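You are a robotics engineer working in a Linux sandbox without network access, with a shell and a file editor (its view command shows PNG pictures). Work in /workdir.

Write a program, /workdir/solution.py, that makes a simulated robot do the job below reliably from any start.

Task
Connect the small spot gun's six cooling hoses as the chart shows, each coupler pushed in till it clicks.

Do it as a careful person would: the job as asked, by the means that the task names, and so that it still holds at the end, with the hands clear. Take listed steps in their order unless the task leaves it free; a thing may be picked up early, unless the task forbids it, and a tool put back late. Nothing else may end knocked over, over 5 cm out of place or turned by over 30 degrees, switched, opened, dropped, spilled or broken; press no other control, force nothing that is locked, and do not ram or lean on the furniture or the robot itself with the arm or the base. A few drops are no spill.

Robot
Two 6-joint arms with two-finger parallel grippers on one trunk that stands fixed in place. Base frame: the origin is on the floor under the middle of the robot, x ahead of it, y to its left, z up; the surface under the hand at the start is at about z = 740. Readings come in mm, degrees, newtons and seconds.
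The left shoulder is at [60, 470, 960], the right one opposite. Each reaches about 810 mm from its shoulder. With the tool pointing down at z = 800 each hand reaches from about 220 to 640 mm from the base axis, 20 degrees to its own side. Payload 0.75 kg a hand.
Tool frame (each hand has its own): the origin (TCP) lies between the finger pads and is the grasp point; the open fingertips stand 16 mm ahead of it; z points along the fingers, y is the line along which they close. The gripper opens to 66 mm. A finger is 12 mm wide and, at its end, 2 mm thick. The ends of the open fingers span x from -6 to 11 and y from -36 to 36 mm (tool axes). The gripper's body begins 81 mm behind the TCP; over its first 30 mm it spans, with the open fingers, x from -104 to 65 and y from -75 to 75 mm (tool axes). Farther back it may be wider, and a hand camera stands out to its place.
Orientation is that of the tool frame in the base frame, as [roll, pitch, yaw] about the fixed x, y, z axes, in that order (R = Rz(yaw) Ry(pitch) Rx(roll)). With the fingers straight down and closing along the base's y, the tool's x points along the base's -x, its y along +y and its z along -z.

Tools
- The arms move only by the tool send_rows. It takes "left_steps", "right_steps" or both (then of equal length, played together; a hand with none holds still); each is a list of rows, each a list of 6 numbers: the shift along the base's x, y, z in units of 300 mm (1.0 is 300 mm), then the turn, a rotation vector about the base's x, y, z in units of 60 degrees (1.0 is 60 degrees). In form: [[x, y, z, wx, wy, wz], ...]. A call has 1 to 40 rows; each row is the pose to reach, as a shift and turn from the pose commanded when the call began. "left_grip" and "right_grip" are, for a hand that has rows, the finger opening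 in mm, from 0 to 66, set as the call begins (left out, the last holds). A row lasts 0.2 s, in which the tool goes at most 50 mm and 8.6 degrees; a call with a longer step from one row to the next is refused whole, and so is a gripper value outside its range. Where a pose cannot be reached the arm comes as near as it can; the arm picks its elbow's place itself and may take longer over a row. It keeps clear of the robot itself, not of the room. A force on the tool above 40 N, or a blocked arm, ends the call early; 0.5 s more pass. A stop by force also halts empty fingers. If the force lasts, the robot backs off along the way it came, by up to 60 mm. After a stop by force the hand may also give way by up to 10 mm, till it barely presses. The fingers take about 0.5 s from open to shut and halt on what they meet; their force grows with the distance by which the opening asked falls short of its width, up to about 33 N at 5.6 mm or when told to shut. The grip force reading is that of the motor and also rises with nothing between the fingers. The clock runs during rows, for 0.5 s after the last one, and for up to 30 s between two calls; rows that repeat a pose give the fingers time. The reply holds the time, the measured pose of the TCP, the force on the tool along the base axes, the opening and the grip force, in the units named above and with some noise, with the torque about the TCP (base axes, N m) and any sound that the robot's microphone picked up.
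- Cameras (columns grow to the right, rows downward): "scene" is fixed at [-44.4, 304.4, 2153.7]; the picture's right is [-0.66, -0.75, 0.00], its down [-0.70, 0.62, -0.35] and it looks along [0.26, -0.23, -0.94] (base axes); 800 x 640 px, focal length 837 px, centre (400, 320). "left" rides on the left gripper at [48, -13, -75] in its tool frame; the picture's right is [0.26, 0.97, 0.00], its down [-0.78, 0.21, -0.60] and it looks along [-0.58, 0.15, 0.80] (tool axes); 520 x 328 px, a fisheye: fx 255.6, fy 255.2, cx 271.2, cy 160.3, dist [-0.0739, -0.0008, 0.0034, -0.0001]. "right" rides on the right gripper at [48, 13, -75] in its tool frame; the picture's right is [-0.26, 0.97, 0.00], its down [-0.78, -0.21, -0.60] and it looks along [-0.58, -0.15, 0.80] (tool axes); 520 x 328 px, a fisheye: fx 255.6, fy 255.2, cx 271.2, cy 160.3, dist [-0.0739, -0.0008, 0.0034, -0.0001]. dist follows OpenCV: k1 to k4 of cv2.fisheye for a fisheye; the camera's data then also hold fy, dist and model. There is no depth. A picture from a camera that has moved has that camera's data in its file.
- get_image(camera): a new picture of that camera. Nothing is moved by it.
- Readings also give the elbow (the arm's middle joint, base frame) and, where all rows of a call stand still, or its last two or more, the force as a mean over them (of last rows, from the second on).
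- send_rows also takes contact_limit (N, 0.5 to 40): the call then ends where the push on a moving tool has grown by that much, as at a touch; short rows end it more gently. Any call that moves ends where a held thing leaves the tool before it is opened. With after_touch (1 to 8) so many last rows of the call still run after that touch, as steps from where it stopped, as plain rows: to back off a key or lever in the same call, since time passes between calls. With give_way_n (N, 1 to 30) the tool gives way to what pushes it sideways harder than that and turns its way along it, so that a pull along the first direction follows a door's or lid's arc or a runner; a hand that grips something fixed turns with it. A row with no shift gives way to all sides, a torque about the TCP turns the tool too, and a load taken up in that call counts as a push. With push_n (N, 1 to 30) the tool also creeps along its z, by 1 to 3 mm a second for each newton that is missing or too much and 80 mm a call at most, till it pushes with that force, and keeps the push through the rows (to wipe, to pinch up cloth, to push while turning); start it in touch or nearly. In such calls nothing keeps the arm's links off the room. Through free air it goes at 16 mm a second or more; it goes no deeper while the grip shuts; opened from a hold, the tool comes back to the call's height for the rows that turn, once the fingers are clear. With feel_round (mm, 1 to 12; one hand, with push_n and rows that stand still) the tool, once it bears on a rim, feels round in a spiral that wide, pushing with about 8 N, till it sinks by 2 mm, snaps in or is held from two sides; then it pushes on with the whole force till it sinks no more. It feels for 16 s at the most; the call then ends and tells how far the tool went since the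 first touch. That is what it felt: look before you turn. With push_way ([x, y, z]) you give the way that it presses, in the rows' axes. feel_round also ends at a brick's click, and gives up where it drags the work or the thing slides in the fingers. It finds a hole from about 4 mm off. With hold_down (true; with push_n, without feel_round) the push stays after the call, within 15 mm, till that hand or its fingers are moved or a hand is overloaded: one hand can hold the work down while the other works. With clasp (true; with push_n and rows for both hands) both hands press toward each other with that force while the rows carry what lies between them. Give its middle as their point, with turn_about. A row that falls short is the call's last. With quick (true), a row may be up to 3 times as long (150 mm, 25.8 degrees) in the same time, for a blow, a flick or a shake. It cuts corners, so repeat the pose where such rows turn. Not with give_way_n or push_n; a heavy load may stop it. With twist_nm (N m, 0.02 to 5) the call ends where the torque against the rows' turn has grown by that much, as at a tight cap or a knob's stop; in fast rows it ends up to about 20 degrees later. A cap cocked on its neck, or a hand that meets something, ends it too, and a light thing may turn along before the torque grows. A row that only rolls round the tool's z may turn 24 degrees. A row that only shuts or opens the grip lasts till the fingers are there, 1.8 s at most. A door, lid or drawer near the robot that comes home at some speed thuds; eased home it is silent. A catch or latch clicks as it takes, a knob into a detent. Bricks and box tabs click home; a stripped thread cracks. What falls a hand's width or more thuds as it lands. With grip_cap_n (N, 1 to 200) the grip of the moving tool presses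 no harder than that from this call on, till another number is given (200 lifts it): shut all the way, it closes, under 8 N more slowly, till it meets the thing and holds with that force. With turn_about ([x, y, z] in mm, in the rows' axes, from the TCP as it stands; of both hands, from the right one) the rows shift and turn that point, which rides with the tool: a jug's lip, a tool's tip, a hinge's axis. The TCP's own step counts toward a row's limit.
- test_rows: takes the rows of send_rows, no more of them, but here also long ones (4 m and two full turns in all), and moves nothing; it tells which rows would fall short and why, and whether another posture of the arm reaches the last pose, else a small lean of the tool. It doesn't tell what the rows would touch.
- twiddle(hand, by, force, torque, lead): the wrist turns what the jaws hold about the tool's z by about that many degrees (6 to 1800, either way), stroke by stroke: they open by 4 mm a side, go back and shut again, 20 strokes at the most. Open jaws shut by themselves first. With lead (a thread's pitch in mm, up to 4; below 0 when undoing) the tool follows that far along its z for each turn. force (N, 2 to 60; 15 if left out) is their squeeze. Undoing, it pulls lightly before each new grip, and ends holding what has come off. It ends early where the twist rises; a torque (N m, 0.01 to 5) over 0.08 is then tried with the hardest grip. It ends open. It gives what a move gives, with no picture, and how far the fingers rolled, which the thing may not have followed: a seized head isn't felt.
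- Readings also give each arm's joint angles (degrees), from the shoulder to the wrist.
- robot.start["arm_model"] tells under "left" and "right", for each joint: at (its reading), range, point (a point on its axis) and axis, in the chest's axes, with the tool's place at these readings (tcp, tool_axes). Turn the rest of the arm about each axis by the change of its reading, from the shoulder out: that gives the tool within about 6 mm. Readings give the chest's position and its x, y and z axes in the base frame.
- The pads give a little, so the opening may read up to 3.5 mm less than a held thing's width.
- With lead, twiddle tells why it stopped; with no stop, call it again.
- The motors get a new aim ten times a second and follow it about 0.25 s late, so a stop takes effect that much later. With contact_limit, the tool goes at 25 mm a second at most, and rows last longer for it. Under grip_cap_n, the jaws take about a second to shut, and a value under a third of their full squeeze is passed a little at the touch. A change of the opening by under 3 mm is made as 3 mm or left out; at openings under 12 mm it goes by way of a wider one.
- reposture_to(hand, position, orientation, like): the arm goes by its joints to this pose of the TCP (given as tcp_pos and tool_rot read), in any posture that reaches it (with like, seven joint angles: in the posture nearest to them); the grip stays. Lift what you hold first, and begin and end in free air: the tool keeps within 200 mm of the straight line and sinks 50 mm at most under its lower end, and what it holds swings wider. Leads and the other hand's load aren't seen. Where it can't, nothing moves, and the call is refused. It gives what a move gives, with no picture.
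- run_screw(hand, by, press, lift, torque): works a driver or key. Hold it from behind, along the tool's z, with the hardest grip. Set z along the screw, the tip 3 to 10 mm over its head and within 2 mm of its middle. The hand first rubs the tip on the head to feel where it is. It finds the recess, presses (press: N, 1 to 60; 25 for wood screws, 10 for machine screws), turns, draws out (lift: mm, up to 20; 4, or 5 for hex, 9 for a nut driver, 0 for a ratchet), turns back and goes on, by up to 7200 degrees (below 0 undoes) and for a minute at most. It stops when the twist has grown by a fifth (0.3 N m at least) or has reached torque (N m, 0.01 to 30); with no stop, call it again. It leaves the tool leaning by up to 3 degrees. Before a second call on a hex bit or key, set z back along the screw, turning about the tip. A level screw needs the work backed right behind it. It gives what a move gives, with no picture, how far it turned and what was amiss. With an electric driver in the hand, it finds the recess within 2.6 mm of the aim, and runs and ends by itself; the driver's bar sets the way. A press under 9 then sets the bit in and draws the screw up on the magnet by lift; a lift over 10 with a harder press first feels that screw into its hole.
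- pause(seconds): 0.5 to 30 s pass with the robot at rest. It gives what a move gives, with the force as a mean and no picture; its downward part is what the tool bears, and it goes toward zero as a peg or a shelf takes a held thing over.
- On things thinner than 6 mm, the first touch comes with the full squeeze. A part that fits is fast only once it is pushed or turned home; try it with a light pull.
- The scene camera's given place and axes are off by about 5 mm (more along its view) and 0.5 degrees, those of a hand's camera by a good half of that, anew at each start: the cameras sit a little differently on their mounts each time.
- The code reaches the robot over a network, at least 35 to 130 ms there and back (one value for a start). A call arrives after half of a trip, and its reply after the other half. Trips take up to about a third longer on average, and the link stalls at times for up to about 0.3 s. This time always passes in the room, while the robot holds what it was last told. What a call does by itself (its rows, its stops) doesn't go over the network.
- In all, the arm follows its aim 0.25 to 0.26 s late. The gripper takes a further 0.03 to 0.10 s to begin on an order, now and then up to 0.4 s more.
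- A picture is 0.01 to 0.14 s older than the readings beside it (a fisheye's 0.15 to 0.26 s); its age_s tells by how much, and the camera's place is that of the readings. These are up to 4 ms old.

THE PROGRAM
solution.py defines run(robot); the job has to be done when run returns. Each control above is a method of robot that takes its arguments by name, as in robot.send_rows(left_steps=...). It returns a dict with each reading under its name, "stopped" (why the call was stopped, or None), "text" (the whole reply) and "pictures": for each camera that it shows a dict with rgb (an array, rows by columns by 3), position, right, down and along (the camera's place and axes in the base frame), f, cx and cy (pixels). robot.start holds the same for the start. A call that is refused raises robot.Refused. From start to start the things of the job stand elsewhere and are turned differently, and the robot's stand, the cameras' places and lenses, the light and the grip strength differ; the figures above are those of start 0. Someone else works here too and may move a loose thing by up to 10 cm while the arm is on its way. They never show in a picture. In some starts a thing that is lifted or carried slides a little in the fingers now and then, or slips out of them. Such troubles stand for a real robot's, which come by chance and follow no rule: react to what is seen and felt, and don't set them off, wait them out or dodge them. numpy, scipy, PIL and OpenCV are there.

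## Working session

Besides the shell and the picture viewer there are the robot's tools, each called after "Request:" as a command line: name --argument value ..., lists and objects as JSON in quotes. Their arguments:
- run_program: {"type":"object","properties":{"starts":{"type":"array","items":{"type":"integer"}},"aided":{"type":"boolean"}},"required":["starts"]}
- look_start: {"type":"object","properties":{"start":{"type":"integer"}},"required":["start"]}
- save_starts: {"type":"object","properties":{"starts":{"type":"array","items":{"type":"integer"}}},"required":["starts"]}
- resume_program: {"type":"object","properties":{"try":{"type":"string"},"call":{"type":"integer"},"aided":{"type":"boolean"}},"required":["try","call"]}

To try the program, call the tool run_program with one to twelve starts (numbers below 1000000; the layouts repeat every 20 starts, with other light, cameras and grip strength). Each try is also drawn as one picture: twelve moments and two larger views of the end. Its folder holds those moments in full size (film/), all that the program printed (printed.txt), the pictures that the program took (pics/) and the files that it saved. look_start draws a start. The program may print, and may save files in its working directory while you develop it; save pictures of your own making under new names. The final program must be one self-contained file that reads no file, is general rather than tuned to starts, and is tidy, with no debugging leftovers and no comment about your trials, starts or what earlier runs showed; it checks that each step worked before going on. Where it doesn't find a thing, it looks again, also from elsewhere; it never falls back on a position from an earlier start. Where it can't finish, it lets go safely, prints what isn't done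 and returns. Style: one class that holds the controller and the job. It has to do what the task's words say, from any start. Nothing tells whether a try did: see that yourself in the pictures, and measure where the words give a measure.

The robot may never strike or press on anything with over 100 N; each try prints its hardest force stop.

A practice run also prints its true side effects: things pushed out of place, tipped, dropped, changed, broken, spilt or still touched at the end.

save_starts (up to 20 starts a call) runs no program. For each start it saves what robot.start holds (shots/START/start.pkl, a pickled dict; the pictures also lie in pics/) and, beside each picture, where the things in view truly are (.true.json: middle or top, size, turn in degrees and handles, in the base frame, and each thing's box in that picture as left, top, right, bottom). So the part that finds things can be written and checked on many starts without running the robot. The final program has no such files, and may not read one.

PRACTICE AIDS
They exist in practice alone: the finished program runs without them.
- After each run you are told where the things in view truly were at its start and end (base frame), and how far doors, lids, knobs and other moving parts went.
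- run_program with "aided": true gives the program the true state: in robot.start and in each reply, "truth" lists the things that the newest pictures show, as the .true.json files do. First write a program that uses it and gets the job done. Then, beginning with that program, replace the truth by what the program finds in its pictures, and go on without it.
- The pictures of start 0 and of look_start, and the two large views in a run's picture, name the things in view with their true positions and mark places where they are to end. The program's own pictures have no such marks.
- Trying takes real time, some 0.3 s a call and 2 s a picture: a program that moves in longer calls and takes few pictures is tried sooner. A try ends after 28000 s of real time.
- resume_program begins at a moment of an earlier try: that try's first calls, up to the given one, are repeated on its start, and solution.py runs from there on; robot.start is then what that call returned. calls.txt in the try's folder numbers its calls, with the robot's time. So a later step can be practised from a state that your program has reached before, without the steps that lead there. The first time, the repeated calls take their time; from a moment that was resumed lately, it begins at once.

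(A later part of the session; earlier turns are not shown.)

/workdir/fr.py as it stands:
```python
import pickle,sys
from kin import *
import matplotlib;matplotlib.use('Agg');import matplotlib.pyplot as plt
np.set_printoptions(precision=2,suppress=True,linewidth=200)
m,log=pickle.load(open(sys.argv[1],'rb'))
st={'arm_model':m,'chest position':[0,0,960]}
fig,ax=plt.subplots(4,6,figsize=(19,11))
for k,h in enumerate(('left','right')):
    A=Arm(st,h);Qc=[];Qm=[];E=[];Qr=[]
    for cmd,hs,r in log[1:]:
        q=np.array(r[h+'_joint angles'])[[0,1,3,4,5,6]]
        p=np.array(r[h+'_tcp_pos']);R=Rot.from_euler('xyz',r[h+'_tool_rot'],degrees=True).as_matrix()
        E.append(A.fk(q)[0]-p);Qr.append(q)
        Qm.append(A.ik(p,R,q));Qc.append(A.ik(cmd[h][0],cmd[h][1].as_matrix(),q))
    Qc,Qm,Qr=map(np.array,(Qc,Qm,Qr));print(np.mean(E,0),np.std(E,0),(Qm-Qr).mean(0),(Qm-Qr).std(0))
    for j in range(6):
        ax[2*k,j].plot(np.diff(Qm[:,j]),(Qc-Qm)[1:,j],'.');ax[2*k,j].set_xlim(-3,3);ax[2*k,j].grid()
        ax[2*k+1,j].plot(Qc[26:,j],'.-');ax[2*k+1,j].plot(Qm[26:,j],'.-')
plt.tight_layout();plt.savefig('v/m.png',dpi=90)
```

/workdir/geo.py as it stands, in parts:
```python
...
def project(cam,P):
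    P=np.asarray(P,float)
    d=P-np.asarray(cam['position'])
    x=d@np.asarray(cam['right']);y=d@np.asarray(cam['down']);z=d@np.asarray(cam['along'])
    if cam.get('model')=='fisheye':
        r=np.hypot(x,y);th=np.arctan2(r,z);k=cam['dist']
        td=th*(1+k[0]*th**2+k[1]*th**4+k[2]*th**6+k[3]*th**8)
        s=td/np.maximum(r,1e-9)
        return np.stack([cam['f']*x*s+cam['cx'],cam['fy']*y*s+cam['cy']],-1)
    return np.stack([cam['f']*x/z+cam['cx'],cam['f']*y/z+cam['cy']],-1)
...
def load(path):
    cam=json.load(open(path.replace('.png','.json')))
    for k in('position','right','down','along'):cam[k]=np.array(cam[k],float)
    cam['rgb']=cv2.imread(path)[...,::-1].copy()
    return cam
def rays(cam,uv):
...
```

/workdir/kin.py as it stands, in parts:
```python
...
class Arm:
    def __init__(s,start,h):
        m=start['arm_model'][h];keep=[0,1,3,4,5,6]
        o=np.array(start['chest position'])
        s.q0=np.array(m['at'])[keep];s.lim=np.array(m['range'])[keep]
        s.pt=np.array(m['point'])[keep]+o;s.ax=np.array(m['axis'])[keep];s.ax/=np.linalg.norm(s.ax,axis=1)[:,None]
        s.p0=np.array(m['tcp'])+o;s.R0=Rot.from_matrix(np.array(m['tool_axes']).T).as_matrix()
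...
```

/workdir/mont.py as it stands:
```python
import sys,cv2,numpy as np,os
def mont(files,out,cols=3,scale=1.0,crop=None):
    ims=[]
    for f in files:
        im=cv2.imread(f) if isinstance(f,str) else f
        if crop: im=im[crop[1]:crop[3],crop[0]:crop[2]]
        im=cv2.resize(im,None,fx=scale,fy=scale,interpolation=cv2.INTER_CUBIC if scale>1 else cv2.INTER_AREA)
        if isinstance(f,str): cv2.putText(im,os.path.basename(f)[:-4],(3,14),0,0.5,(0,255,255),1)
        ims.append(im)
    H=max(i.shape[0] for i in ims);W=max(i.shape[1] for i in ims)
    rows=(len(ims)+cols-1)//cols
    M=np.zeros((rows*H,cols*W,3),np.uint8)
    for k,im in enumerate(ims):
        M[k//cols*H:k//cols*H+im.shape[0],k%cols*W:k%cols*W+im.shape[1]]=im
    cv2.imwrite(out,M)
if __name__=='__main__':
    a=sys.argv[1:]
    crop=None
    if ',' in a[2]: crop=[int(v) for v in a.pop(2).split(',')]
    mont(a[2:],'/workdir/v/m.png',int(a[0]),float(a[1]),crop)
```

```bash
cd /workdir; cat > plot.py <<'E'
import numpy as np,cv2
COL=[(200,0,0),(0,0,220),(0,150,0),(0,150,200),(200,0,200),(0,0,0)]
def panel(series,W=310,H=230,xl=None,yl=None,line=False,title=''):
    im=np.full((H,W,3),255,np.uint8)
    xs=np.concatenate([np.asarray(s[0],float) for s in series]);ys=np.concatenate([np.asarray(s[1],float) for s in series])
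    xl=xl or (xs.min(),xs.max()+1e-9);yl=yl or (ys.min(),ys.max()+1e-9)
    f=lambda x,y:(int(8+(x-xl[0])/(xl[1]-xl[0])*(W-16)),int(H-14-(y-yl[0])/(yl[1]-yl[0])*(H-28)))
    if yl[0]<0<yl[1]:cv2.line(im,f(xl[0],0),f(xl[1],0),(200,200,200))
    if xl[0]<0<xl[1]:cv2.line(im,f(0,yl[0]),f(0,yl[1]),(200,200,200))
    for c,s in zip(COL,series):
        P=[f(x,y) for x,y in zip(*s)]
        for p in P:cv2.circle(im,p,2,c,-1)
        if line:cv2.polylines(im,[np.array(P,np.int32)],False,c)
    cv2.putText(im,f'{yl[1]:.2f} {title}',(2,11),0,.4,0);cv2.putText(im,f'{yl[0]:.2f}   x {xl[0]:.1f}..{xl[1]:.1f}',(2,H-3),0,.4,0)
    cv2.rectangle(im,(0,0),(W-1,H-1),(150,150,150))
    return im
def grid(rows,out='/workdir/v/m.png'): cv2.imwrite(out,np.vstack([np.hstack(r) for r in rows]))
E
sed -i -e 's/^import matplotlib.*/from plot import */' -e 's/^fig,ax.*/rows=[]/' -e '/for j in range(6)/,$d' fr.py; cat >> fr.py <<'E'
    rows.append([panel([(np.diff(Qm[:,j]),(Qc-Qm)[1:,j])],xl=(-3,3)) for j in range(6)])
    rows.append([panel([(range(45),Qc[26:,j]),(range(45),Qm[26:,j])],line=True) for j in range(6)])
grid(rows)
E
python3 fr.py runs/004_start1/log.pkl
```

```text
[ 0.   -0.06 -0.06] [0.26 0.24 0.29] [-0.   -0.01  0.    0.    0.01 -0.01] [0.03 0.04 0.05 0.07 0.05 0.08]
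[0.05 0.06 0.1 ] [0.23 0.28 0.26] [-0.    0.01  0.01  0.    0.   -0.01] [0.04 0.04 0.04 0.09 0.06 0.1 ]
```

View /workdir/v/m.png

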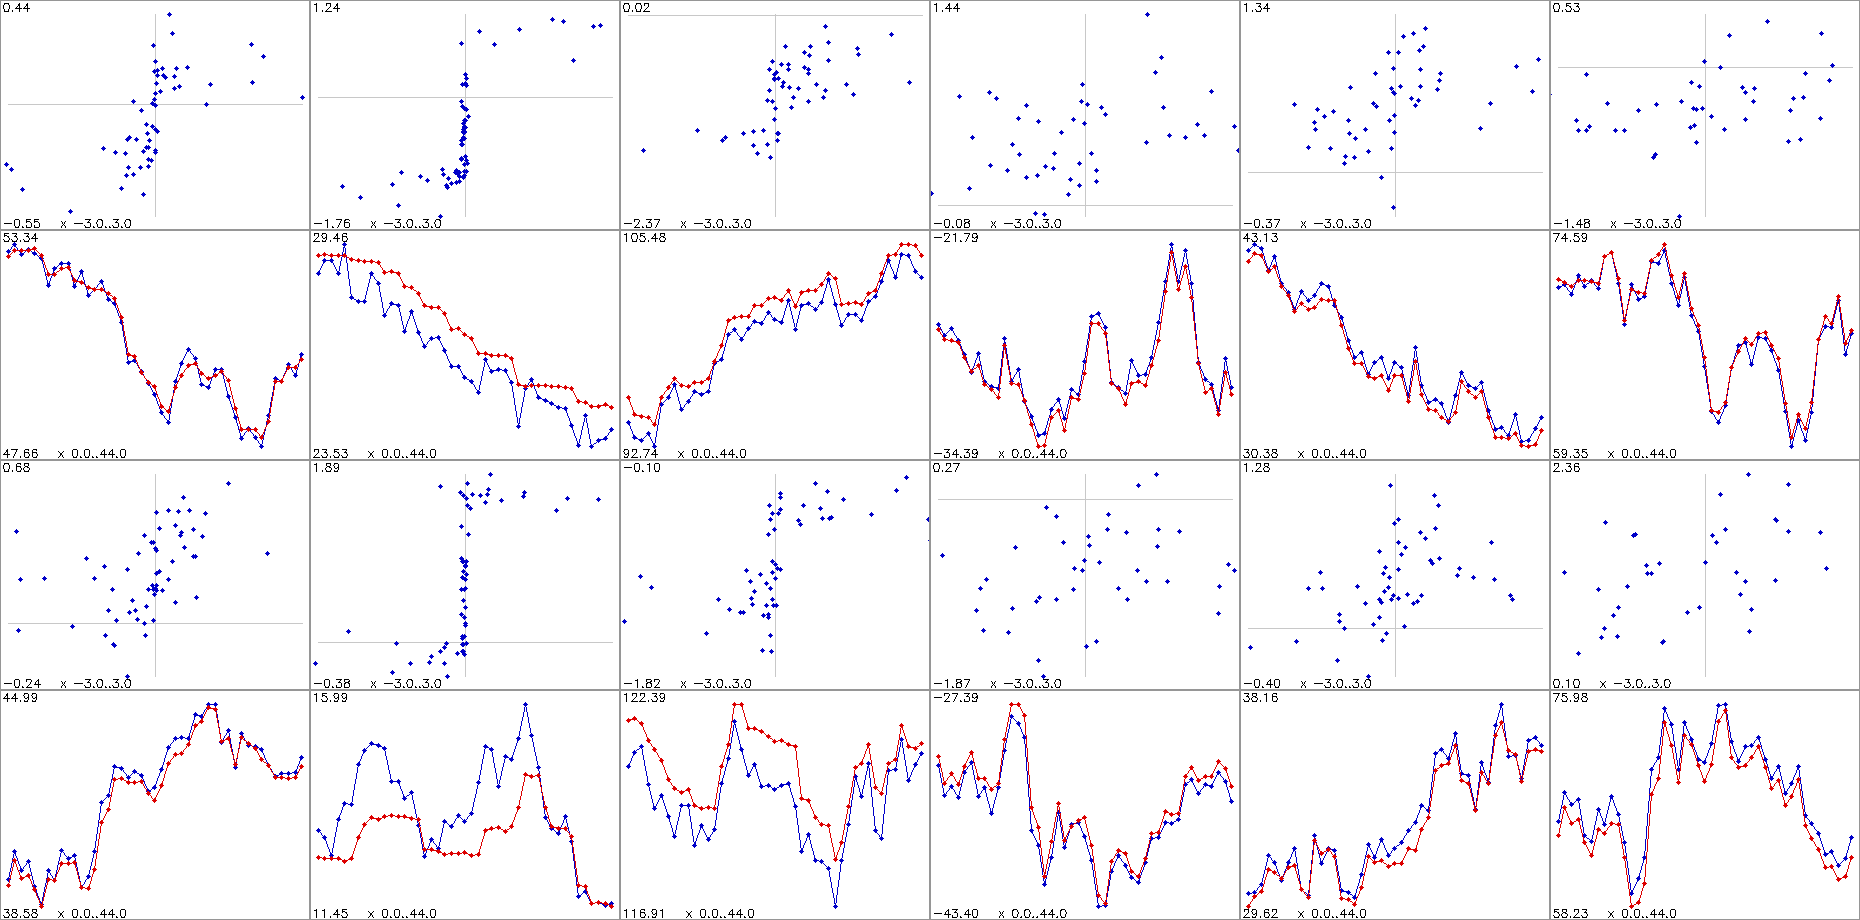

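```bash
cd /workdir; cat > vis.py <<'E'
import numpy as np, cv2
from scipy.spatial.transform import Rotation as Rot
EX, EY, EZ = np.eye(3)

# coupler: (from, to, radius, surface) along its axis, 0 at the middle of the body
NONE, TINT, BRASS, STEEL = range(4)
COUPLER = [(-31, -25, 4.5, TINT), (-25, -15, 5.6, STEEL), (-15, 7, 8.5, TINT), (7, 14, 8.5, BRASS),
           (14, 15, 8.2, TINT), (15, 29, 4.0, BRASS)]
SOCKET_Y = dict(A=166, B=130, **{str(i + 1): -36 * i for i in range(6)}, C=-245, D=-281, E=-374, F=-410)
SOCKET_COLOUR = {n: 'blue' if n in '123ACE' else 'red' for n in SOCKET_Y}
BORE_RADIUS, LABEL_DEPTH = 4.9, 7.5
CHANNELS = {'red': (1, -2, .3), 'blue': (-.7, -.6, 1), 'brass': (.2, .8, -1)}


def unit(v):
    return v / np.maximum(np.linalg.norm(v, axis=-1, keepdims=True), 1e-12)


def turn(rotvec):
    return Rot.from_rotvec(rotvec, degrees=True).as_matrix()


def pose(position=(0, 0, 0), rotation=np.eye(3)):
    T = np.eye(4)
    T[:3, :3], T[:3, 3] = rotation, position
    return T


def apply(T, points):
    return np.asarray(points, float) @ T[:3, :3].T + T[:3, 3]


def camera_pose(pic):
    axes = np.column_stack([pic['right'], pic['down'], pic['along']])
    return pose(pic['position'], Rot.from_matrix(axes).as_matrix())


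def to_pixels(pic, points):
    x, y, z = np.moveaxis(points, -1, 0)
    if pic.get('model') == 'fisheye':
        r = np.maximum(np.hypot(x, y), 1e-9)
        t = np.arctan2(r, z)
        s = t * np.polyval([*pic['dist'][::-1], 1], t * t) / r
    else:
        s = 1 / np.maximum(z, 1e-6)
    return np.stack([pic['f'] * x * s + pic['cx'], pic.get('fy', pic['f']) * y * s + pic['cy']], -1)


def sample(image, uv):
    flat = np.ascontiguousarray(uv, np.float32).reshape(-1, 2)
    n = len(flat)
    flat = np.concatenate([flat, np.zeros((-n % 512 + 512, 2), np.float32)]).reshape(-1, 512, 2)
    out = cv2.remap(image, flat, None, cv2.INTER_LINEAR, borderMode=cv2.BORDER_REPLICATE)
    return out.reshape((-1,) + image.shape[2:])[:n].reshape(uv.shape[:-1] + image.shape[2:])


def channel(pic, name, blur=0.7):
    key = ('channel', name, blur)
    if key not in pic:
        image = pic['rgb'].astype(np.float32) @ np.float32(CHANNELS[name])
        pic[key] = cv2.GaussianBlur(image, (0, 0), blur)
    return pic[key]


def coupler_surface(eye, targets):
    """What the rays from eye through targets meet; the coupler lies along x."""
    d = targets - eye
    a = np.maximum((d[:, 1:] ** 2).sum(1), 1e-12)
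    b = d[:, 1:] @ eye[1:]
    dx = np.where(abs(d[:, 0]) < 1e-9, 1e-9, d[:, 0])
    nearest, kind = np.full(len(d), np.inf), np.full(len(d), NONE)
    for s0, s1, radius, surface in COUPLER:
        disc = b * b - a * (eye[1:] @ eye[1:] - radius ** 2)
        root = np.sqrt(np.maximum(disc, 0))
        t0, t1 = (s0 - eye[0]) / dx, (s1 - eye[0]) / dx
        enter = np.maximum((-b - root) / a, np.minimum(t0, t1))
        leave = np.minimum((-b + root) / a, np.maximum(t0, t1))
        hit = (disc > 0) & (enter < leave) & (enter < nearest)
        nearest[hit], kind[hit] = enter[hit], surface
    return kind


def coupler_edges(eye, colour):
    """Visible outline of a coupler: points, points just inside, channel names."""
    distance = np.hypot(eye[1], eye[2])
    facing = np.arctan2(eye[2], eye[1])
    points, along = [], []
    for s0, s1, radius, _ in COUPLER[1:]:
        for side in (-1, 1):
            phi = facing + side * np.arccos(min(radius / distance, 1))
            for s in np.arange(s0 + 1, s1 - .5, 1.5):
                points.append([s, radius * np.cos(phi), radius * np.sin(phi)])
                along.append(EX)
    for s, radius in ((-25, 4.5), (-25, 5.6), (-15, 5.6), (-15, 8.5), (7, 8.5), (14, 8.5), (28.5, 3.8)):
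        for phi in facing + np.linspace(-np.pi, np.pi, int(radius * 4.5), endpoint=False):
            points.append([s, radius * np.cos(phi), radius * np.sin(phi)])
            along.append([0, -np.sin(phi), np.cos(phi)])
    points, along = np.array(points), np.array(along, float)
    across = unit(np.cross(along, points - eye))
    near = [coupler_surface(eye, points + k * across) for k in (-.9, -.15, .15, .9)]
    clean = (near[0] == near[1]) & (near[2] == near[3])
    tint = (near[2] == TINT) * 1 - (near[1] == TINT)
    brass = (near[2] == BRASS) * 1 - (near[1] == BRASS)
    sign = np.where(tint != 0, tint, brass)
    keep = clean & (sign != 0)
    names = np.where(tint != 0, colour, 'brass')
    return points[keep], along[keep], (across * sign[:, None])[keep], names[keep]


def socket_edges(names):
    """Outline of the bores and labels in the gun's frame."""
    points, along, inward, kinds = [], [], [], []
    for name in names:
        centre = SOCKET_Y[name] * EY
        for phi in np.linspace(0, 2 * np.pi, 20, endpoint=False):
            out = np.array([0, np.cos(phi), np.sin(phi)])
            points.append(centre + BORE_RADIUS * out)
            inward.append(out)
            kinds.append('brass')
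        for out, run, half, length in ((EY, EZ, 12, 8), (-EY, EZ, 12, 8), (EZ, EY, 10, 10), (-EZ, EY, 10, 10)):
            for k in np.linspace(-length, length, 7):
                points.append(centre + [LABEL_DEPTH, 0, 25.2] + out * half + run * k)
                inward.append(-out)
                kinds.append(SOCKET_COLOUR[name])
    inward = np.array(inward)
    return np.array(points), np.cross(EX, inward), inward, np.array(kinds)


def edge_pixels(pic, T, edges):
    """Pixels of the edge points and the picture's normals there, toward the brighter side."""
    points, along, bright, _ = edges
    uv = to_pixels(pic, apply(T, points))
    tangent = unit(to_pixels(pic, apply(T, points + .1 * along)) - uv)
    normal = tangent[:, ::-1] * [1, -1]
    side = ((to_pixels(pic, apply(T, points + .1 * bright)) - uv) * normal).sum(1)
    return uv, normal * np.sign(side)[:, None]


def edge_steps(pic, names, uv, normal, blur=0.7, gap=1.0):
    """Rise of each edge's channel across the edge; uv is (..., edges, 2)."""
    steps = np.zeros(uv.shape[:-1], np.float32)
    for name in set(names):
        m = names == name
        image, at, n = channel(pic, name, blur), uv[..., m, :], gap * normal[m]
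        steps[..., m] = sample(image, at + n) - sample(image, at - n)
    height, width = pic['rgb'].shape[:2]
    return steps * ((uv > 1) & (uv < [width - 2, height - 2])).all(-1)


def fit_edges(pic, T, edges_at, prior, sigma, reaches=(5, 3, 2, 1.5, 1.5), pivot=np.zeros(3), hidden=None):
    """Refine a thing's pose T in the camera's frame; sigma holds it near prior (own axes; mm, degrees)."""
    def moved(T, x):
        R = turn(x[3:])
        return T @ pose(x[:3] + pivot - R @ pivot, R)

    for reach in reaches:
        edges = edges_at(T)
        uv, normal = edge_pixels(pic, T, edges)
        offsets = np.arange(-reach - .5, reach + .6, .25)
        steps = edge_steps(pic, edges[3], uv + offsets[:, None, None] * normal, normal)
        k = steps.argmax(0)
        i, inner = np.arange(len(uv)), np.clip(k, 1, len(offsets) - 2)
        a, b, c = steps[inner - 1, i], steps[inner, i], steps[inner + 1, i]
        found = offsets[inner] + .25 * np.clip((a - c) / np.minimum(2 * (a - 2 * b + c), -1e-3), -.5, .5)
        weight = np.clip((b - 6) / 14, 0, 1) * (k == inner)
        if hidden is not None:
            weight *= ~hidden(uv)
        J = np.column_stack([((to_pixels(pic, apply(moved(T, .01 * e), edges[0])) - uv) * normal).sum(1) / .01
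                             for e in np.eye(6)])
        D = np.linalg.inv(prior) @ T
        off = np.r_[apply(D, pivot) - pivot, Rot.from_matrix(D[:3, :3]).as_rotvec(degrees=True)]
        x = np.zeros(6)
        for scale in (reach, reach / 2, reach / 3, reach / 3):
            w = weight / (1 + ((found - J @ x) / scale) ** 2) ** 2
            H = J.T @ (J * w[:, None]) + np.diag(1 / np.square(sigma))
            x = np.linalg.solve(H, J.T @ (w * found) - off / np.square(sigma))
        T = moved(T, x)
    good = weight * (abs(found - J @ x) < .8)
    return T, good, np.linalg.inv(H), edges


def coupler_pose(centre, axis):
    axis = unit(np.asarray(axis, float))
    side = unit(np.cross(EZ, axis))
    return pose(centre, np.column_stack([axis, side, np.cross(axis, side)]))
E
cat > dbg.py <<'E'
from vis import *
from geo import load,rays
from mont import mont
np.set_printoptions(precision=2,suppress=True,linewidth=200)
def draw(pic,T,edges,good=None,S=4,pad=25,im=None,crop=True):
    uv=to_pixels(pic,apply(T,edges[0]))
    if im is None: im=cv2.resize(pic['rgb'][...,::-1],None,fx=S,fy=S,interpolation=cv2.INTER_CUBIC)
    for i,p in enumerate(uv):
        if abs(p).max()<3000: cv2.circle(im,tuple(((p+.5)*S-.5).round().astype(int)),1,(0,255,0) if good is None or good[i]>.3 else (255,0,255),-1)
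    if not crop:return im
    a=np.maximum((uv.min(0)-pad)*S,0).astype(int);b=((uv.max(0)+pad)*S).astype(int)
    return im[a[1]:b[1],a[0]:b[0]].copy()
E
cat > t1.py <<'E'
from dbg import *
P='runs/003_start0/pics/';out=[]
for f,uv,tr,ax,col in [('003_left',(345,85),(349,320,748.5),EY,'red'),('007_left',(1651-1300,42),(349,320,748.5),EY,'red'),('010_left',(975-650,556-410),(349,320,748.5),EY,'red'),('004_right',(970-650,55),(356,-358,748.5),(-.12,-1,0),'red'),('011_right',(1660-1300,536-410),(356,-358,748.5),(-.12,-1,0),'red'),('011_right',(1815-1300,461-410),(330,-283,748.5),(0,-1,0),'blue'),('007_left',(1868-1300,37),(269,281,748.5),(0,1,0),'blue')]:
    pic=load(P+f+'.png');C=camera_pose(pic);r=rays(pic,np.array(uv)/1.25)
    p=pic['position']+r*(748.5-pic['position'][2])/r[2]
    T=np.linalg.inv(C)@coupler_pose(p,ax)
    T,good,cov,edges=fit_edges(pic,T,lambda T:coupler_edges(np.linalg.inv(T)[:3,3],col),T,np.array([10,10,10,.01,10,10]),(7,5,3,2,1.5,1.5))
    W=C@T;print(f,W[:3,3]-tr,np.degrees(W[:3,0]-unit(np.array(ax))),good.mean().round(2),np.sqrt(np.diag(cov)))
    out.append(draw(pic,T,edges,good,S=5,pad=8))
mont(out,'v/m.png',4)
E
python3 t1.py
```

```text
003_left [-1.52  4.08 -6.4 ] [-4.43 -0.4   5.12] 0.86 [0.36 0.35 0.93 0.01 1.94 0.81]
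007_left [-4.21  4.21 -6.85] [-1.8  -0.25  5.01] 0.81 [0.45 0.08 0.75 0.01 1.62 0.35]
010_left [-0.93  0.47 -4.36] [-1.11 -0.14 -3.86] 0.83 [0.08 0.43 0.87 0.01 0.81 0.56]
004_right [-7.22  3.92 -6.45] [-4.39  0.81  3.43] 0.73 [0.29 0.34 1.   0.01 2.01 0.78]
011_right [-1.11  4.96 -5.09] [-1.78  0.4  -4.19] 0.69 [0.26 0.36 0.83 0.01 2.55 1.18]
011_right [-0.68  6.91 -3.85] [-0.7   0.12 -3.67] 0.86 [0.87 0.34 1.5  0.01 1.58 0.51]
007_left [-2.24 -1.18 -3.69] [ 0.96 -0.08  2.78] 0.69 [0.16 0.76 0.91 0.01 1.32 1.1 ]
```

View /workdir/v/m.png

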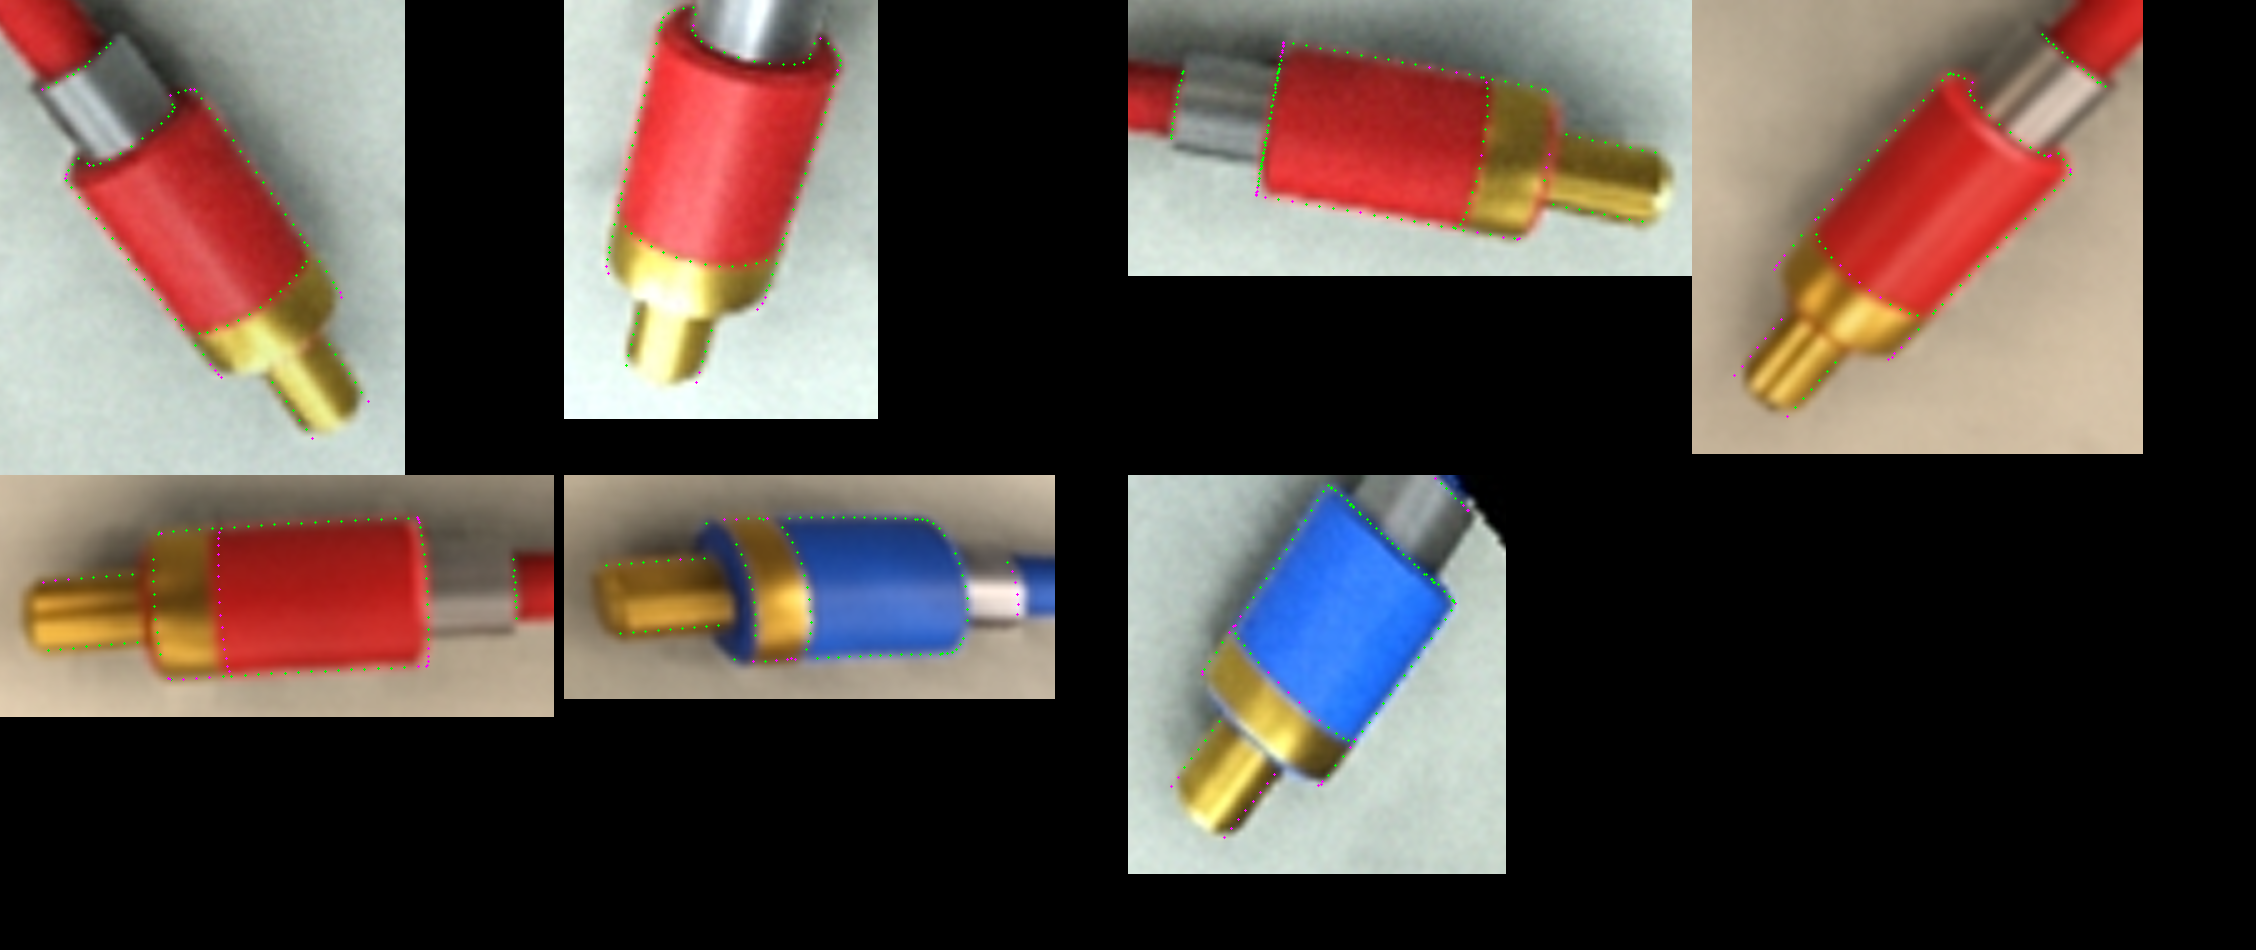

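```bash
cd /workdir; cat >> vis.py <<'E'


def best_shift(pic, T, edges, shifts, blur=1.5):
    """Scores of the outline for each shift of the thing (own axes)."""
    _, normal = edge_pixels(pic, T, edges)
    uv = to_pixels(pic, apply(T, edges[0] + shifts[:, None]))
    return np.clip(edge_steps(pic, edges[3], uv, normal, blur, blur) / 25, -1, 1).sum(1)


def lattice(*axes):
    return np.stack(np.meshgrid(*axes, indexing='ij'), -1).reshape(-1, len(axes))


def span(reach, step):
    n = int(round(reach / step))
    return np.arange(-n, n + 1) * step


def fit_gun(pic, T, reach, sigma):
    """Pose of the gun in the camera's frame, from a guess T that is off by up to reach mm."""
    eye = np.linalg.inv(T)[:3, 3]
    names = [n for n, y in SOCKET_Y.items() if abs(y - eye[1]) < 1.2 * abs(eye[0])]
    edges = socket_edges(names)
    pivot = np.array([0, eye[1], 0])
    sparse = tuple(e[::3] for e in edges)
    shifts = lattice(span(reach * .7, 4), span(reach, 1.5), span(reach, 1.5))
    shift = shifts[best_shift(pic, T, sparse, shifts, 2.0).argmax()]
    return fit_edges(pic, T @ pose(shift), lambda T: edges, T, sigma, (6, 4, 3, 2, 1.5, 1.5), pivot)
E
cat > t2.py <<'E'
from dbg import *
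import glob,time
out=[]
G=pose([485,92,796])
for f in sorted(glob.glob('runs/002_start0/pics/0[01][1-9]_[lr]*.png')):
    pic=load(f);C=camera_pose(pic);t=time.time()
    T,good,cov,edges=fit_gun(pic,np.linalg.inv(C)@G,20,np.array([15,15,15,4,4,4]))
    Ct=G@np.linalg.inv(T)
    print(f[-13:],Ct[:3,3]-C[:3,3],Rot.from_matrix(Ct[:3,:3]@C[:3,:3].T).as_rotvec(degrees=True),good.sum().round(),len(good),np.sqrt(np.diag(cov)),round(time.time()-t,2))
    out.append(draw(pic,T,edges,good,S=2,crop=False)[:380])
mont(out,'v/m.png',2,.9)
E
python3 t2.py
```

```text
/004_left.png [-3.19  0.33 -2.42] [ 0.87 -0.58 -2.09] 184.0 192 [1.   0.17 0.74 0.26 0.87 0.34] 0.1
005_right.png [ 5.91  5.59 -4.63] [-2.03 -1.46  0.1 ] 241.0 288 [0.38 0.16 0.32 0.16 0.71 0.19] 0.1
/007_left.png [-5.65 -3.05 -5.52] [ 1.33 -1.95 -1.57] 72.0 96 [0.65 0.2  0.33 0.69 1.4  1.4 ] 0.03
008_right.png [ 5.26  6.9  -3.02] [-1.57 -1.15  0.61] 137.0 192 [0.26 0.22 0.19 0.21 0.81 0.29] 0.06
/011_left.png [-3.93  0.21  1.03] [-0.49 -0.2  -2.16] 73.0 192 [0.37 0.3  0.34 0.23 1.03 0.3 ] 0.07
012_right.png [ 3.74  7.16 -4.35] [-1.65 -2.44  0.22] 215.0 240 [0.21 0.11 0.14 0.09 0.57 0.11] 0.08
/014_left.png [-4.88 -0.67 -4.43] [ 0.91 -1.55 -2.21] 179.0 288 [0.35 0.13 0.21 0.15 0.71 0.22] 0.1
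015_right.png [ 4.22 10.07 -3.9 ] [-2.22 -1.28 -0.16] 105.0 144 [0.47 0.13 0.25 0.2  0.9  0.3 ] 0.05
/017_left.png [-1.87 -0.83 -3.03] [ 1.35 -0.57 -2.78] 35.0 96 [2.61 0.64 1.42 0.76 3.15 1.51] 0.03
018_right.png [ 2.74  7.68 -4.  ] [-1.59 -2.97 -0.6 ] 223.0 288 [0.22 0.12 0.13 0.1  0.61 0.13] 0.1
```

View /workdir/v/m.png

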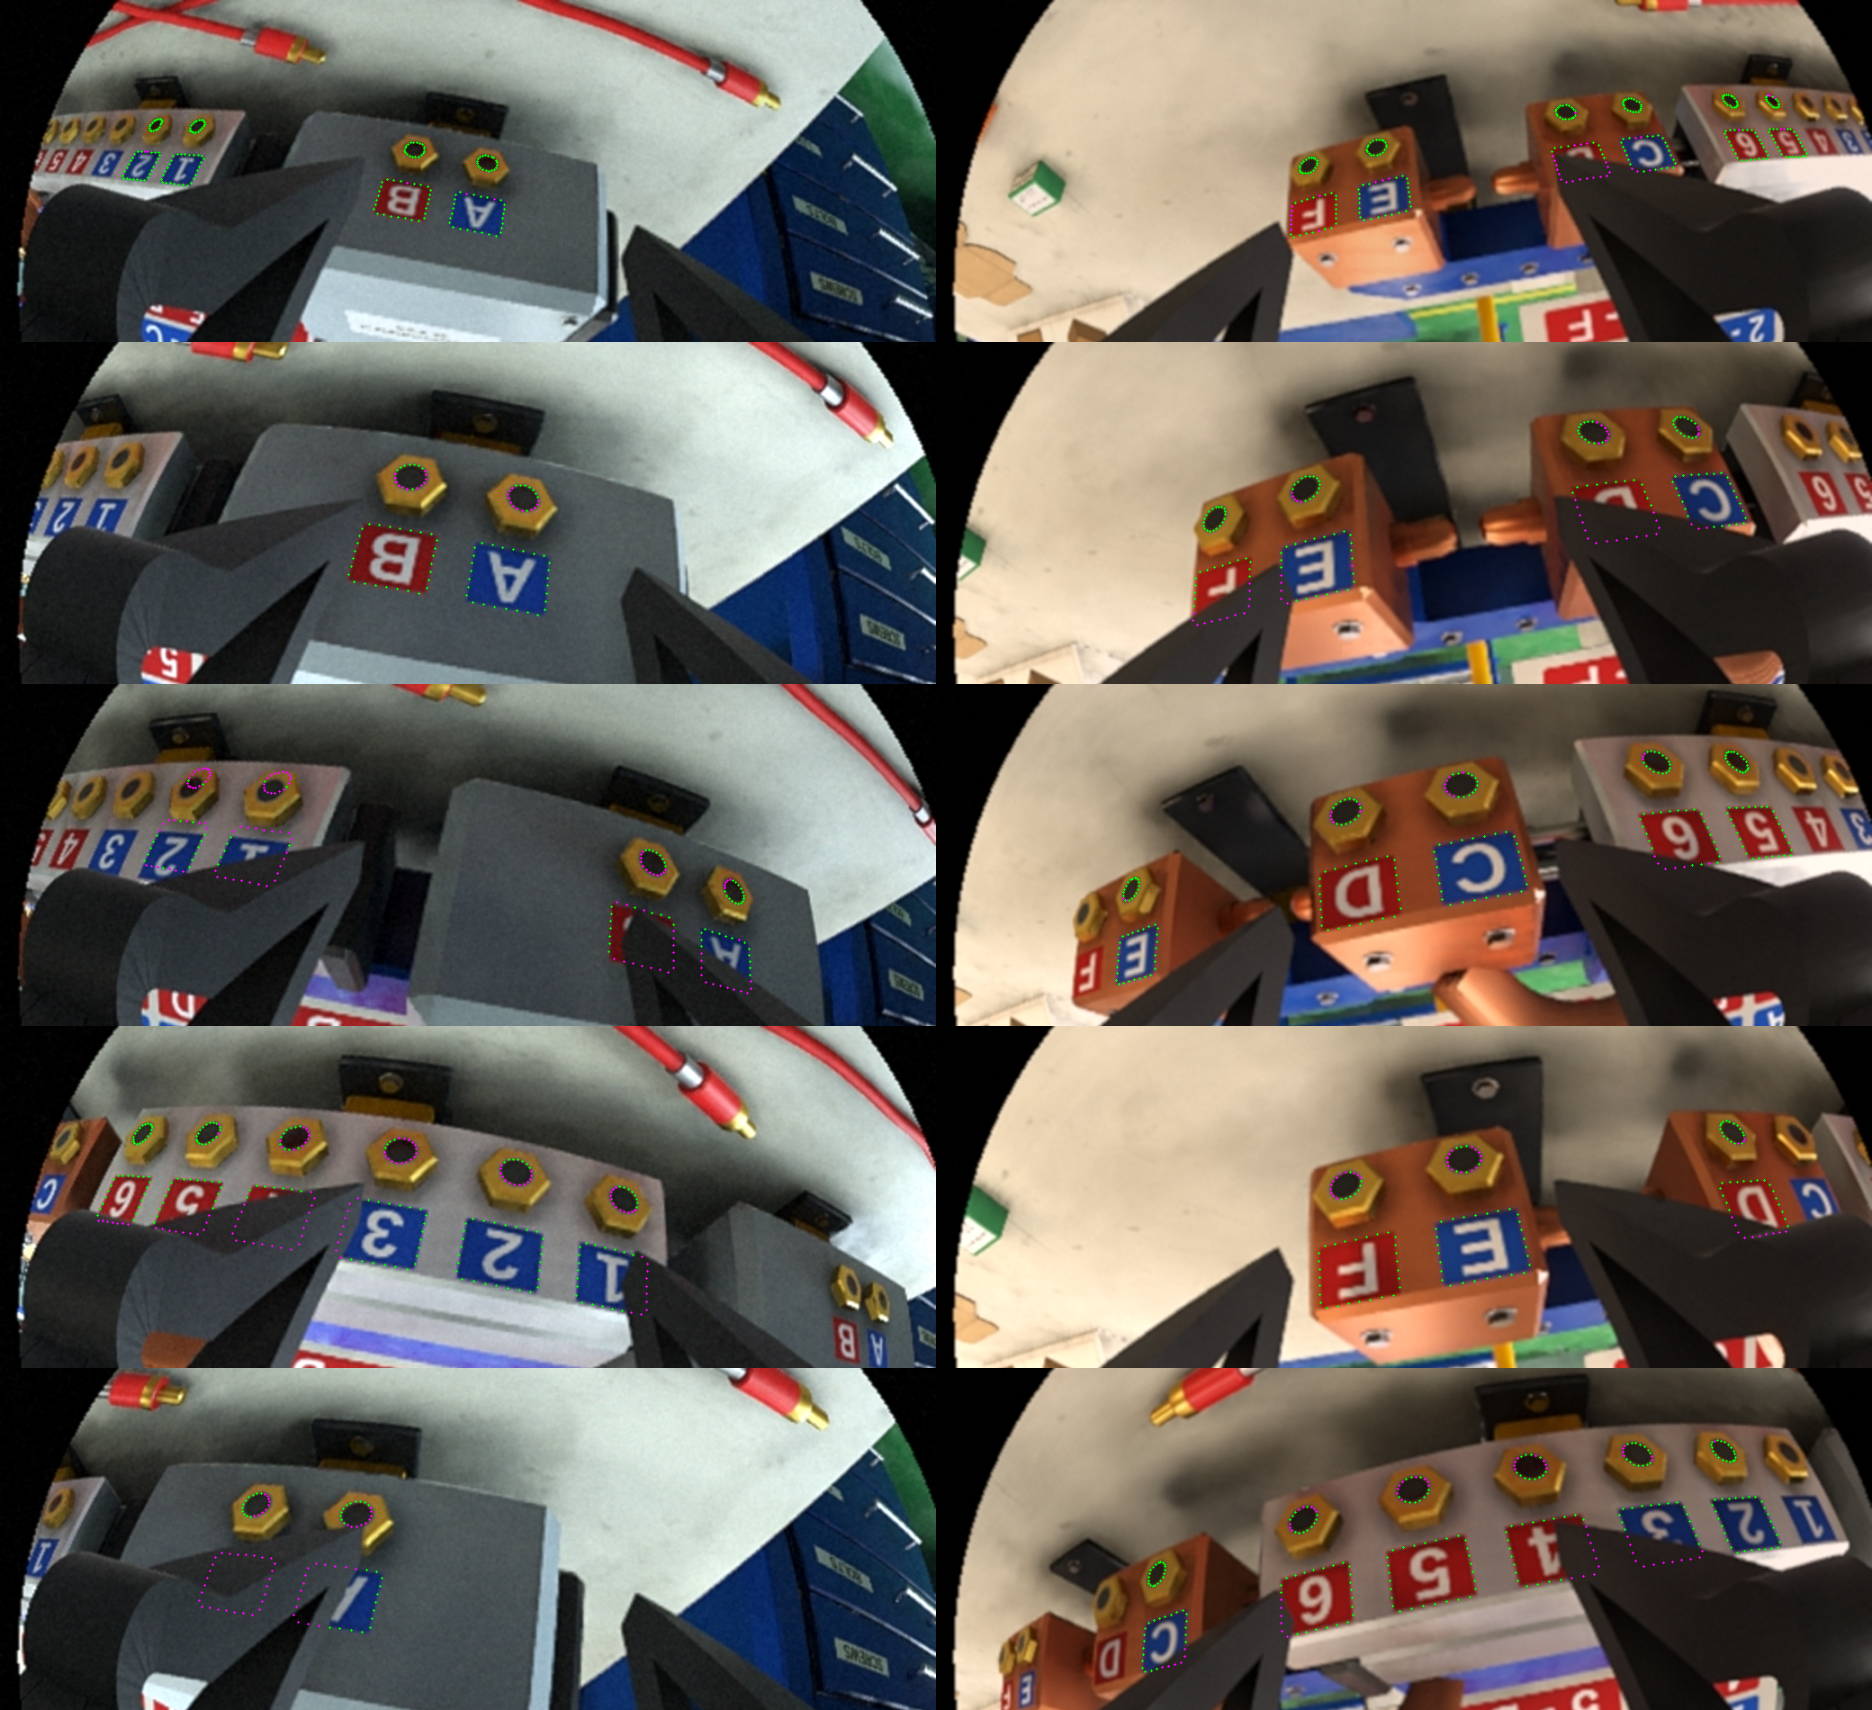

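```bash
cd /workdir; cat > dev.py <<'E'
import numpy as np, time, os, pickle
from vis import *
from kin import Arm
np.set_printoptions(precision=1,suppress=True,linewidth=200)
inv=np.linalg.inv
DOWN=np.diag([-1.,1,-1])
def tool(p,yaw,tilt,roll=0):
    return pose(p,turn(EZ*yaw)@turn(EX*roll)@turn(-EY*tilt)@DOWN)
def rv(R): return Rot.from_matrix(R[:3,:3]).as_rotvec(degrees=True)
BAND=np.array([.22,.95,.45,.15,.2,.15])
class C:
    def __init__(s,robot):
        s.r=robot; s.last=robot.start; s.log=[]
        s.cmd={h:s.now(h) for h in('left','right')}
        s.arm={h:Arm(robot.start,h) for h in s.cmd}
        s.dirn={h:np.zeros(6) for h in s.cmd}
    def now(s,h): return pose(s.last[h+'_tcp_pos'],Rot.from_euler('xyz',s.last[h+'_tool_rot'],degrees=True).as_matrix())
    def q(s,h): return np.array(s.last[h+'_joint angles'])[[0,1,3,4,5,6]]
    def ik(s,h,T): return s.arm[h].ik(T[:3,3],T[:3,:3],s.q(h))
    def fk(s,h,q): return pose(*s.arm[h].fk(q))
    def rows(s,paths,grip={},quiet=False,**kw):
        a={}
        for h,P in paths.items():
            T0=s.cmd[h]
            a[h+'_steps']=[np.r_[(T[:3,3]-T0[:3,3])/300,rv(T@inv(T0))/60].tolist() for T in P]
            if h in grip:a[h+'_grip']=grip[h]
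            s.cmd[h]=P[-1]
        s.last=r=s.r.send_rows(**a,**kw)
        s.log.append((dict(s.cmd),list(paths),{k:v for k,v in r.items() if k!='pictures'}))
        if quiet:return r
        print('t',r['t'],r['stopped'],[l for l in r['text'].split('\n') if not l.startswith(('left_','right_','left j','right j','chest','t:'))])
        for h in paths:
            print(' ',h,s.cmd[h][:3,3],'err',s.now(h)[:3,3]-s.cmd[h][:3,3],rv(s.now(h)@inv(s.cmd[h])),r[h+'_ft_force'],r[h+'_width'],r[h+'_finger_force'])
        return r
    def move(s,goals,grip={},step=35,hold=1,**kw):
        n=1
        for h,T in goals.items():
            n=max(n,int(np.ceil(np.linalg.norm(T[:3,3]-s.cmd[h][:3,3])/step)),int(np.ceil(np.linalg.norm(rv(T@inv(s.cmd[h])))/7)))
        P={}
        for h,T in goals.items():
            T0=s.cmd[h];w=rv(T@inv(T0))
            P[h]=[pose(T0[:3,3]+(T-T0)[:3,3]*k,turn(w*k)@T0[:3,:3]) for k in np.minimum(1,np.arange(1,n+hold+1)/n)]
        return s.rows(P,grip,**kw)
    def nudge(s,h,T,tol=.5,n=5):
        for i in range(n):
            e=T[:3,3]-s.now(h)[:3,3];w=rv(T@inv(s.now(h)))
            print('   nudge',e,w)
            if np.linalg.norm(e)<tol and np.linalg.norm(w)<.7:break
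            qm=s.ik(h,s.now(h));dq=s.ik(h,T)-qm;qc=s.ik(h,s.cmd[h])
            if i==0 and not hasattr(s,'mid'+h) or True:
                pass
            sg=np.where(abs(dq)>.04,np.sign(dq),s.dirn[h])
            qc=qc+dq+(sg-s.dirn[h])*BAND*.8;s.dirn[h]=sg
            s.move({h:s.fk(h,qc)},quiet=True,hold=1)
    def go(s,h,T,**kw):
        q0=s.q(h);s.move({h:T},**kw);d=s.q(h)-q0
        s.dirn[h]=np.where(abs(d)>.3,np.sign(d),s.dirn[h])
    def pic(s,c):
        return s.r.get_image(camera=c)['pictures'][c]
    def save(s): pickle.dump((s.r.start['arm_model'],s.log),open('log.pkl','wb'))
def fit_c(pic,W,col,reach,sigma):
    Cm=camera_pose(pic);T=inv(Cm)@W
    ea=lambda T:coupler_edges(inv(T)[:3,3],col)
    sh=lattice(span(reach,1.5),span(reach,1.5),span(reach*.6,3))
    T1=T@pose(sh[best_shift(pic,T,ea(T),sh).argmax()])
    T,good,cov,edges=fit_edges(pic,T1,ea,T,np.array(sigma))
    return Cm@T,good.mean()
E
cat > solution.py <<'E'
import sys;sys.path.insert(0,'/workdir')
from dev import *
def run(robot):
    c=C(robot);h='left';tilt=20
    c.move({'left':tool([380,300,950],0,0),'right':tool([350,-300,950],0,0)})
    P=np.array([349,320,748.5])
    c.go(h,tool(P+[0,-15,45],90,tilt),grip={h:40})
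    W,g=fit_c(c.pic(h),coupler_pose(P,EY),'red',14,[10,10,10,.01,4,6]);print(W[:3,3],W[:3,0]*57,g)
    yaw=np.degrees(np.arctan2(W[1,0],W[0,0]))
    T=tool(W[:3,3],yaw,tilt)@pose([-1,0,-7])
    c.go(h,pose([0,0,14])@T);c.nudge(h,pose([0,0,14])@T)
    W,g=fit_c(c.pic(h),W,'red',5,[10,10,10,.01,4,6]);print(W[:3,3],W[:3,0]*57,g)
    T=tool(W[:3,3],yaw,tilt)@pose([-1,0,-7])
    c.nudge(h,pose([0,0,4])@T)
    W,g=fit_c(c.pic(h),W,'red',5,[10,10,10,.01,4,6]);print(W[:3,3],W[:3,0]*57,g,(inv(c.now(h))@W)[:3,3])
    for i in range(4):
        c.move({h:pose([0,0,-3])@c.cmd[h]})
        W,g=fit_c(c.pic(h),W,'red',3,[10,10,10,.01,4,6]);print(W[:3,3],W[:3,0]*57,g,(inv(c.now(h))@W)[:3,3])
    c.move({h:pose([0,0,3])@c.cmd[h]},grip={h:0},hold=3)
    W,g=fit_c(c.pic(h),W,'red',3,[10,10,10,.01,4,6]);H=inv(c.now(h))@W;print(g,H[:3,3],H[:3,0]*57)
    c.go(h,pose([0,0,100])@c.cmd[h])
    W,g=fit_c(c.pic(h),c.now(h)@H,'red',3,[10,10,10,.01,10,6]);H=inv(c.now(h))@W;print(g,H[:3,3],H[:3,0]*57)
    c.pic('scene')
    c.go(h,tool([400,222,850],0,tilt))
    W,g=fit_c(c.pic(h),c.now(h)@H,'red',3,[10,10,10,.01,10,6]);H=inv(c.now(h))@W;print(g,H[:3,3],H[:3,0]*57)
    c.pic('scene')
    c.go(h,tool([435,222,808],0,tilt))
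    W,g=fit_c(c.pic(h),c.now(h)@H,'red',3,[10,10,10,.01,10,6]);H=inv(c.now(h))@W;print(g,H[:3,3],H[:3,0]*57)
    c.move({'right':tool([380,20,850],60,20)})
    c.pic('right')
    c.save()
E
```

```text
(no output)
```

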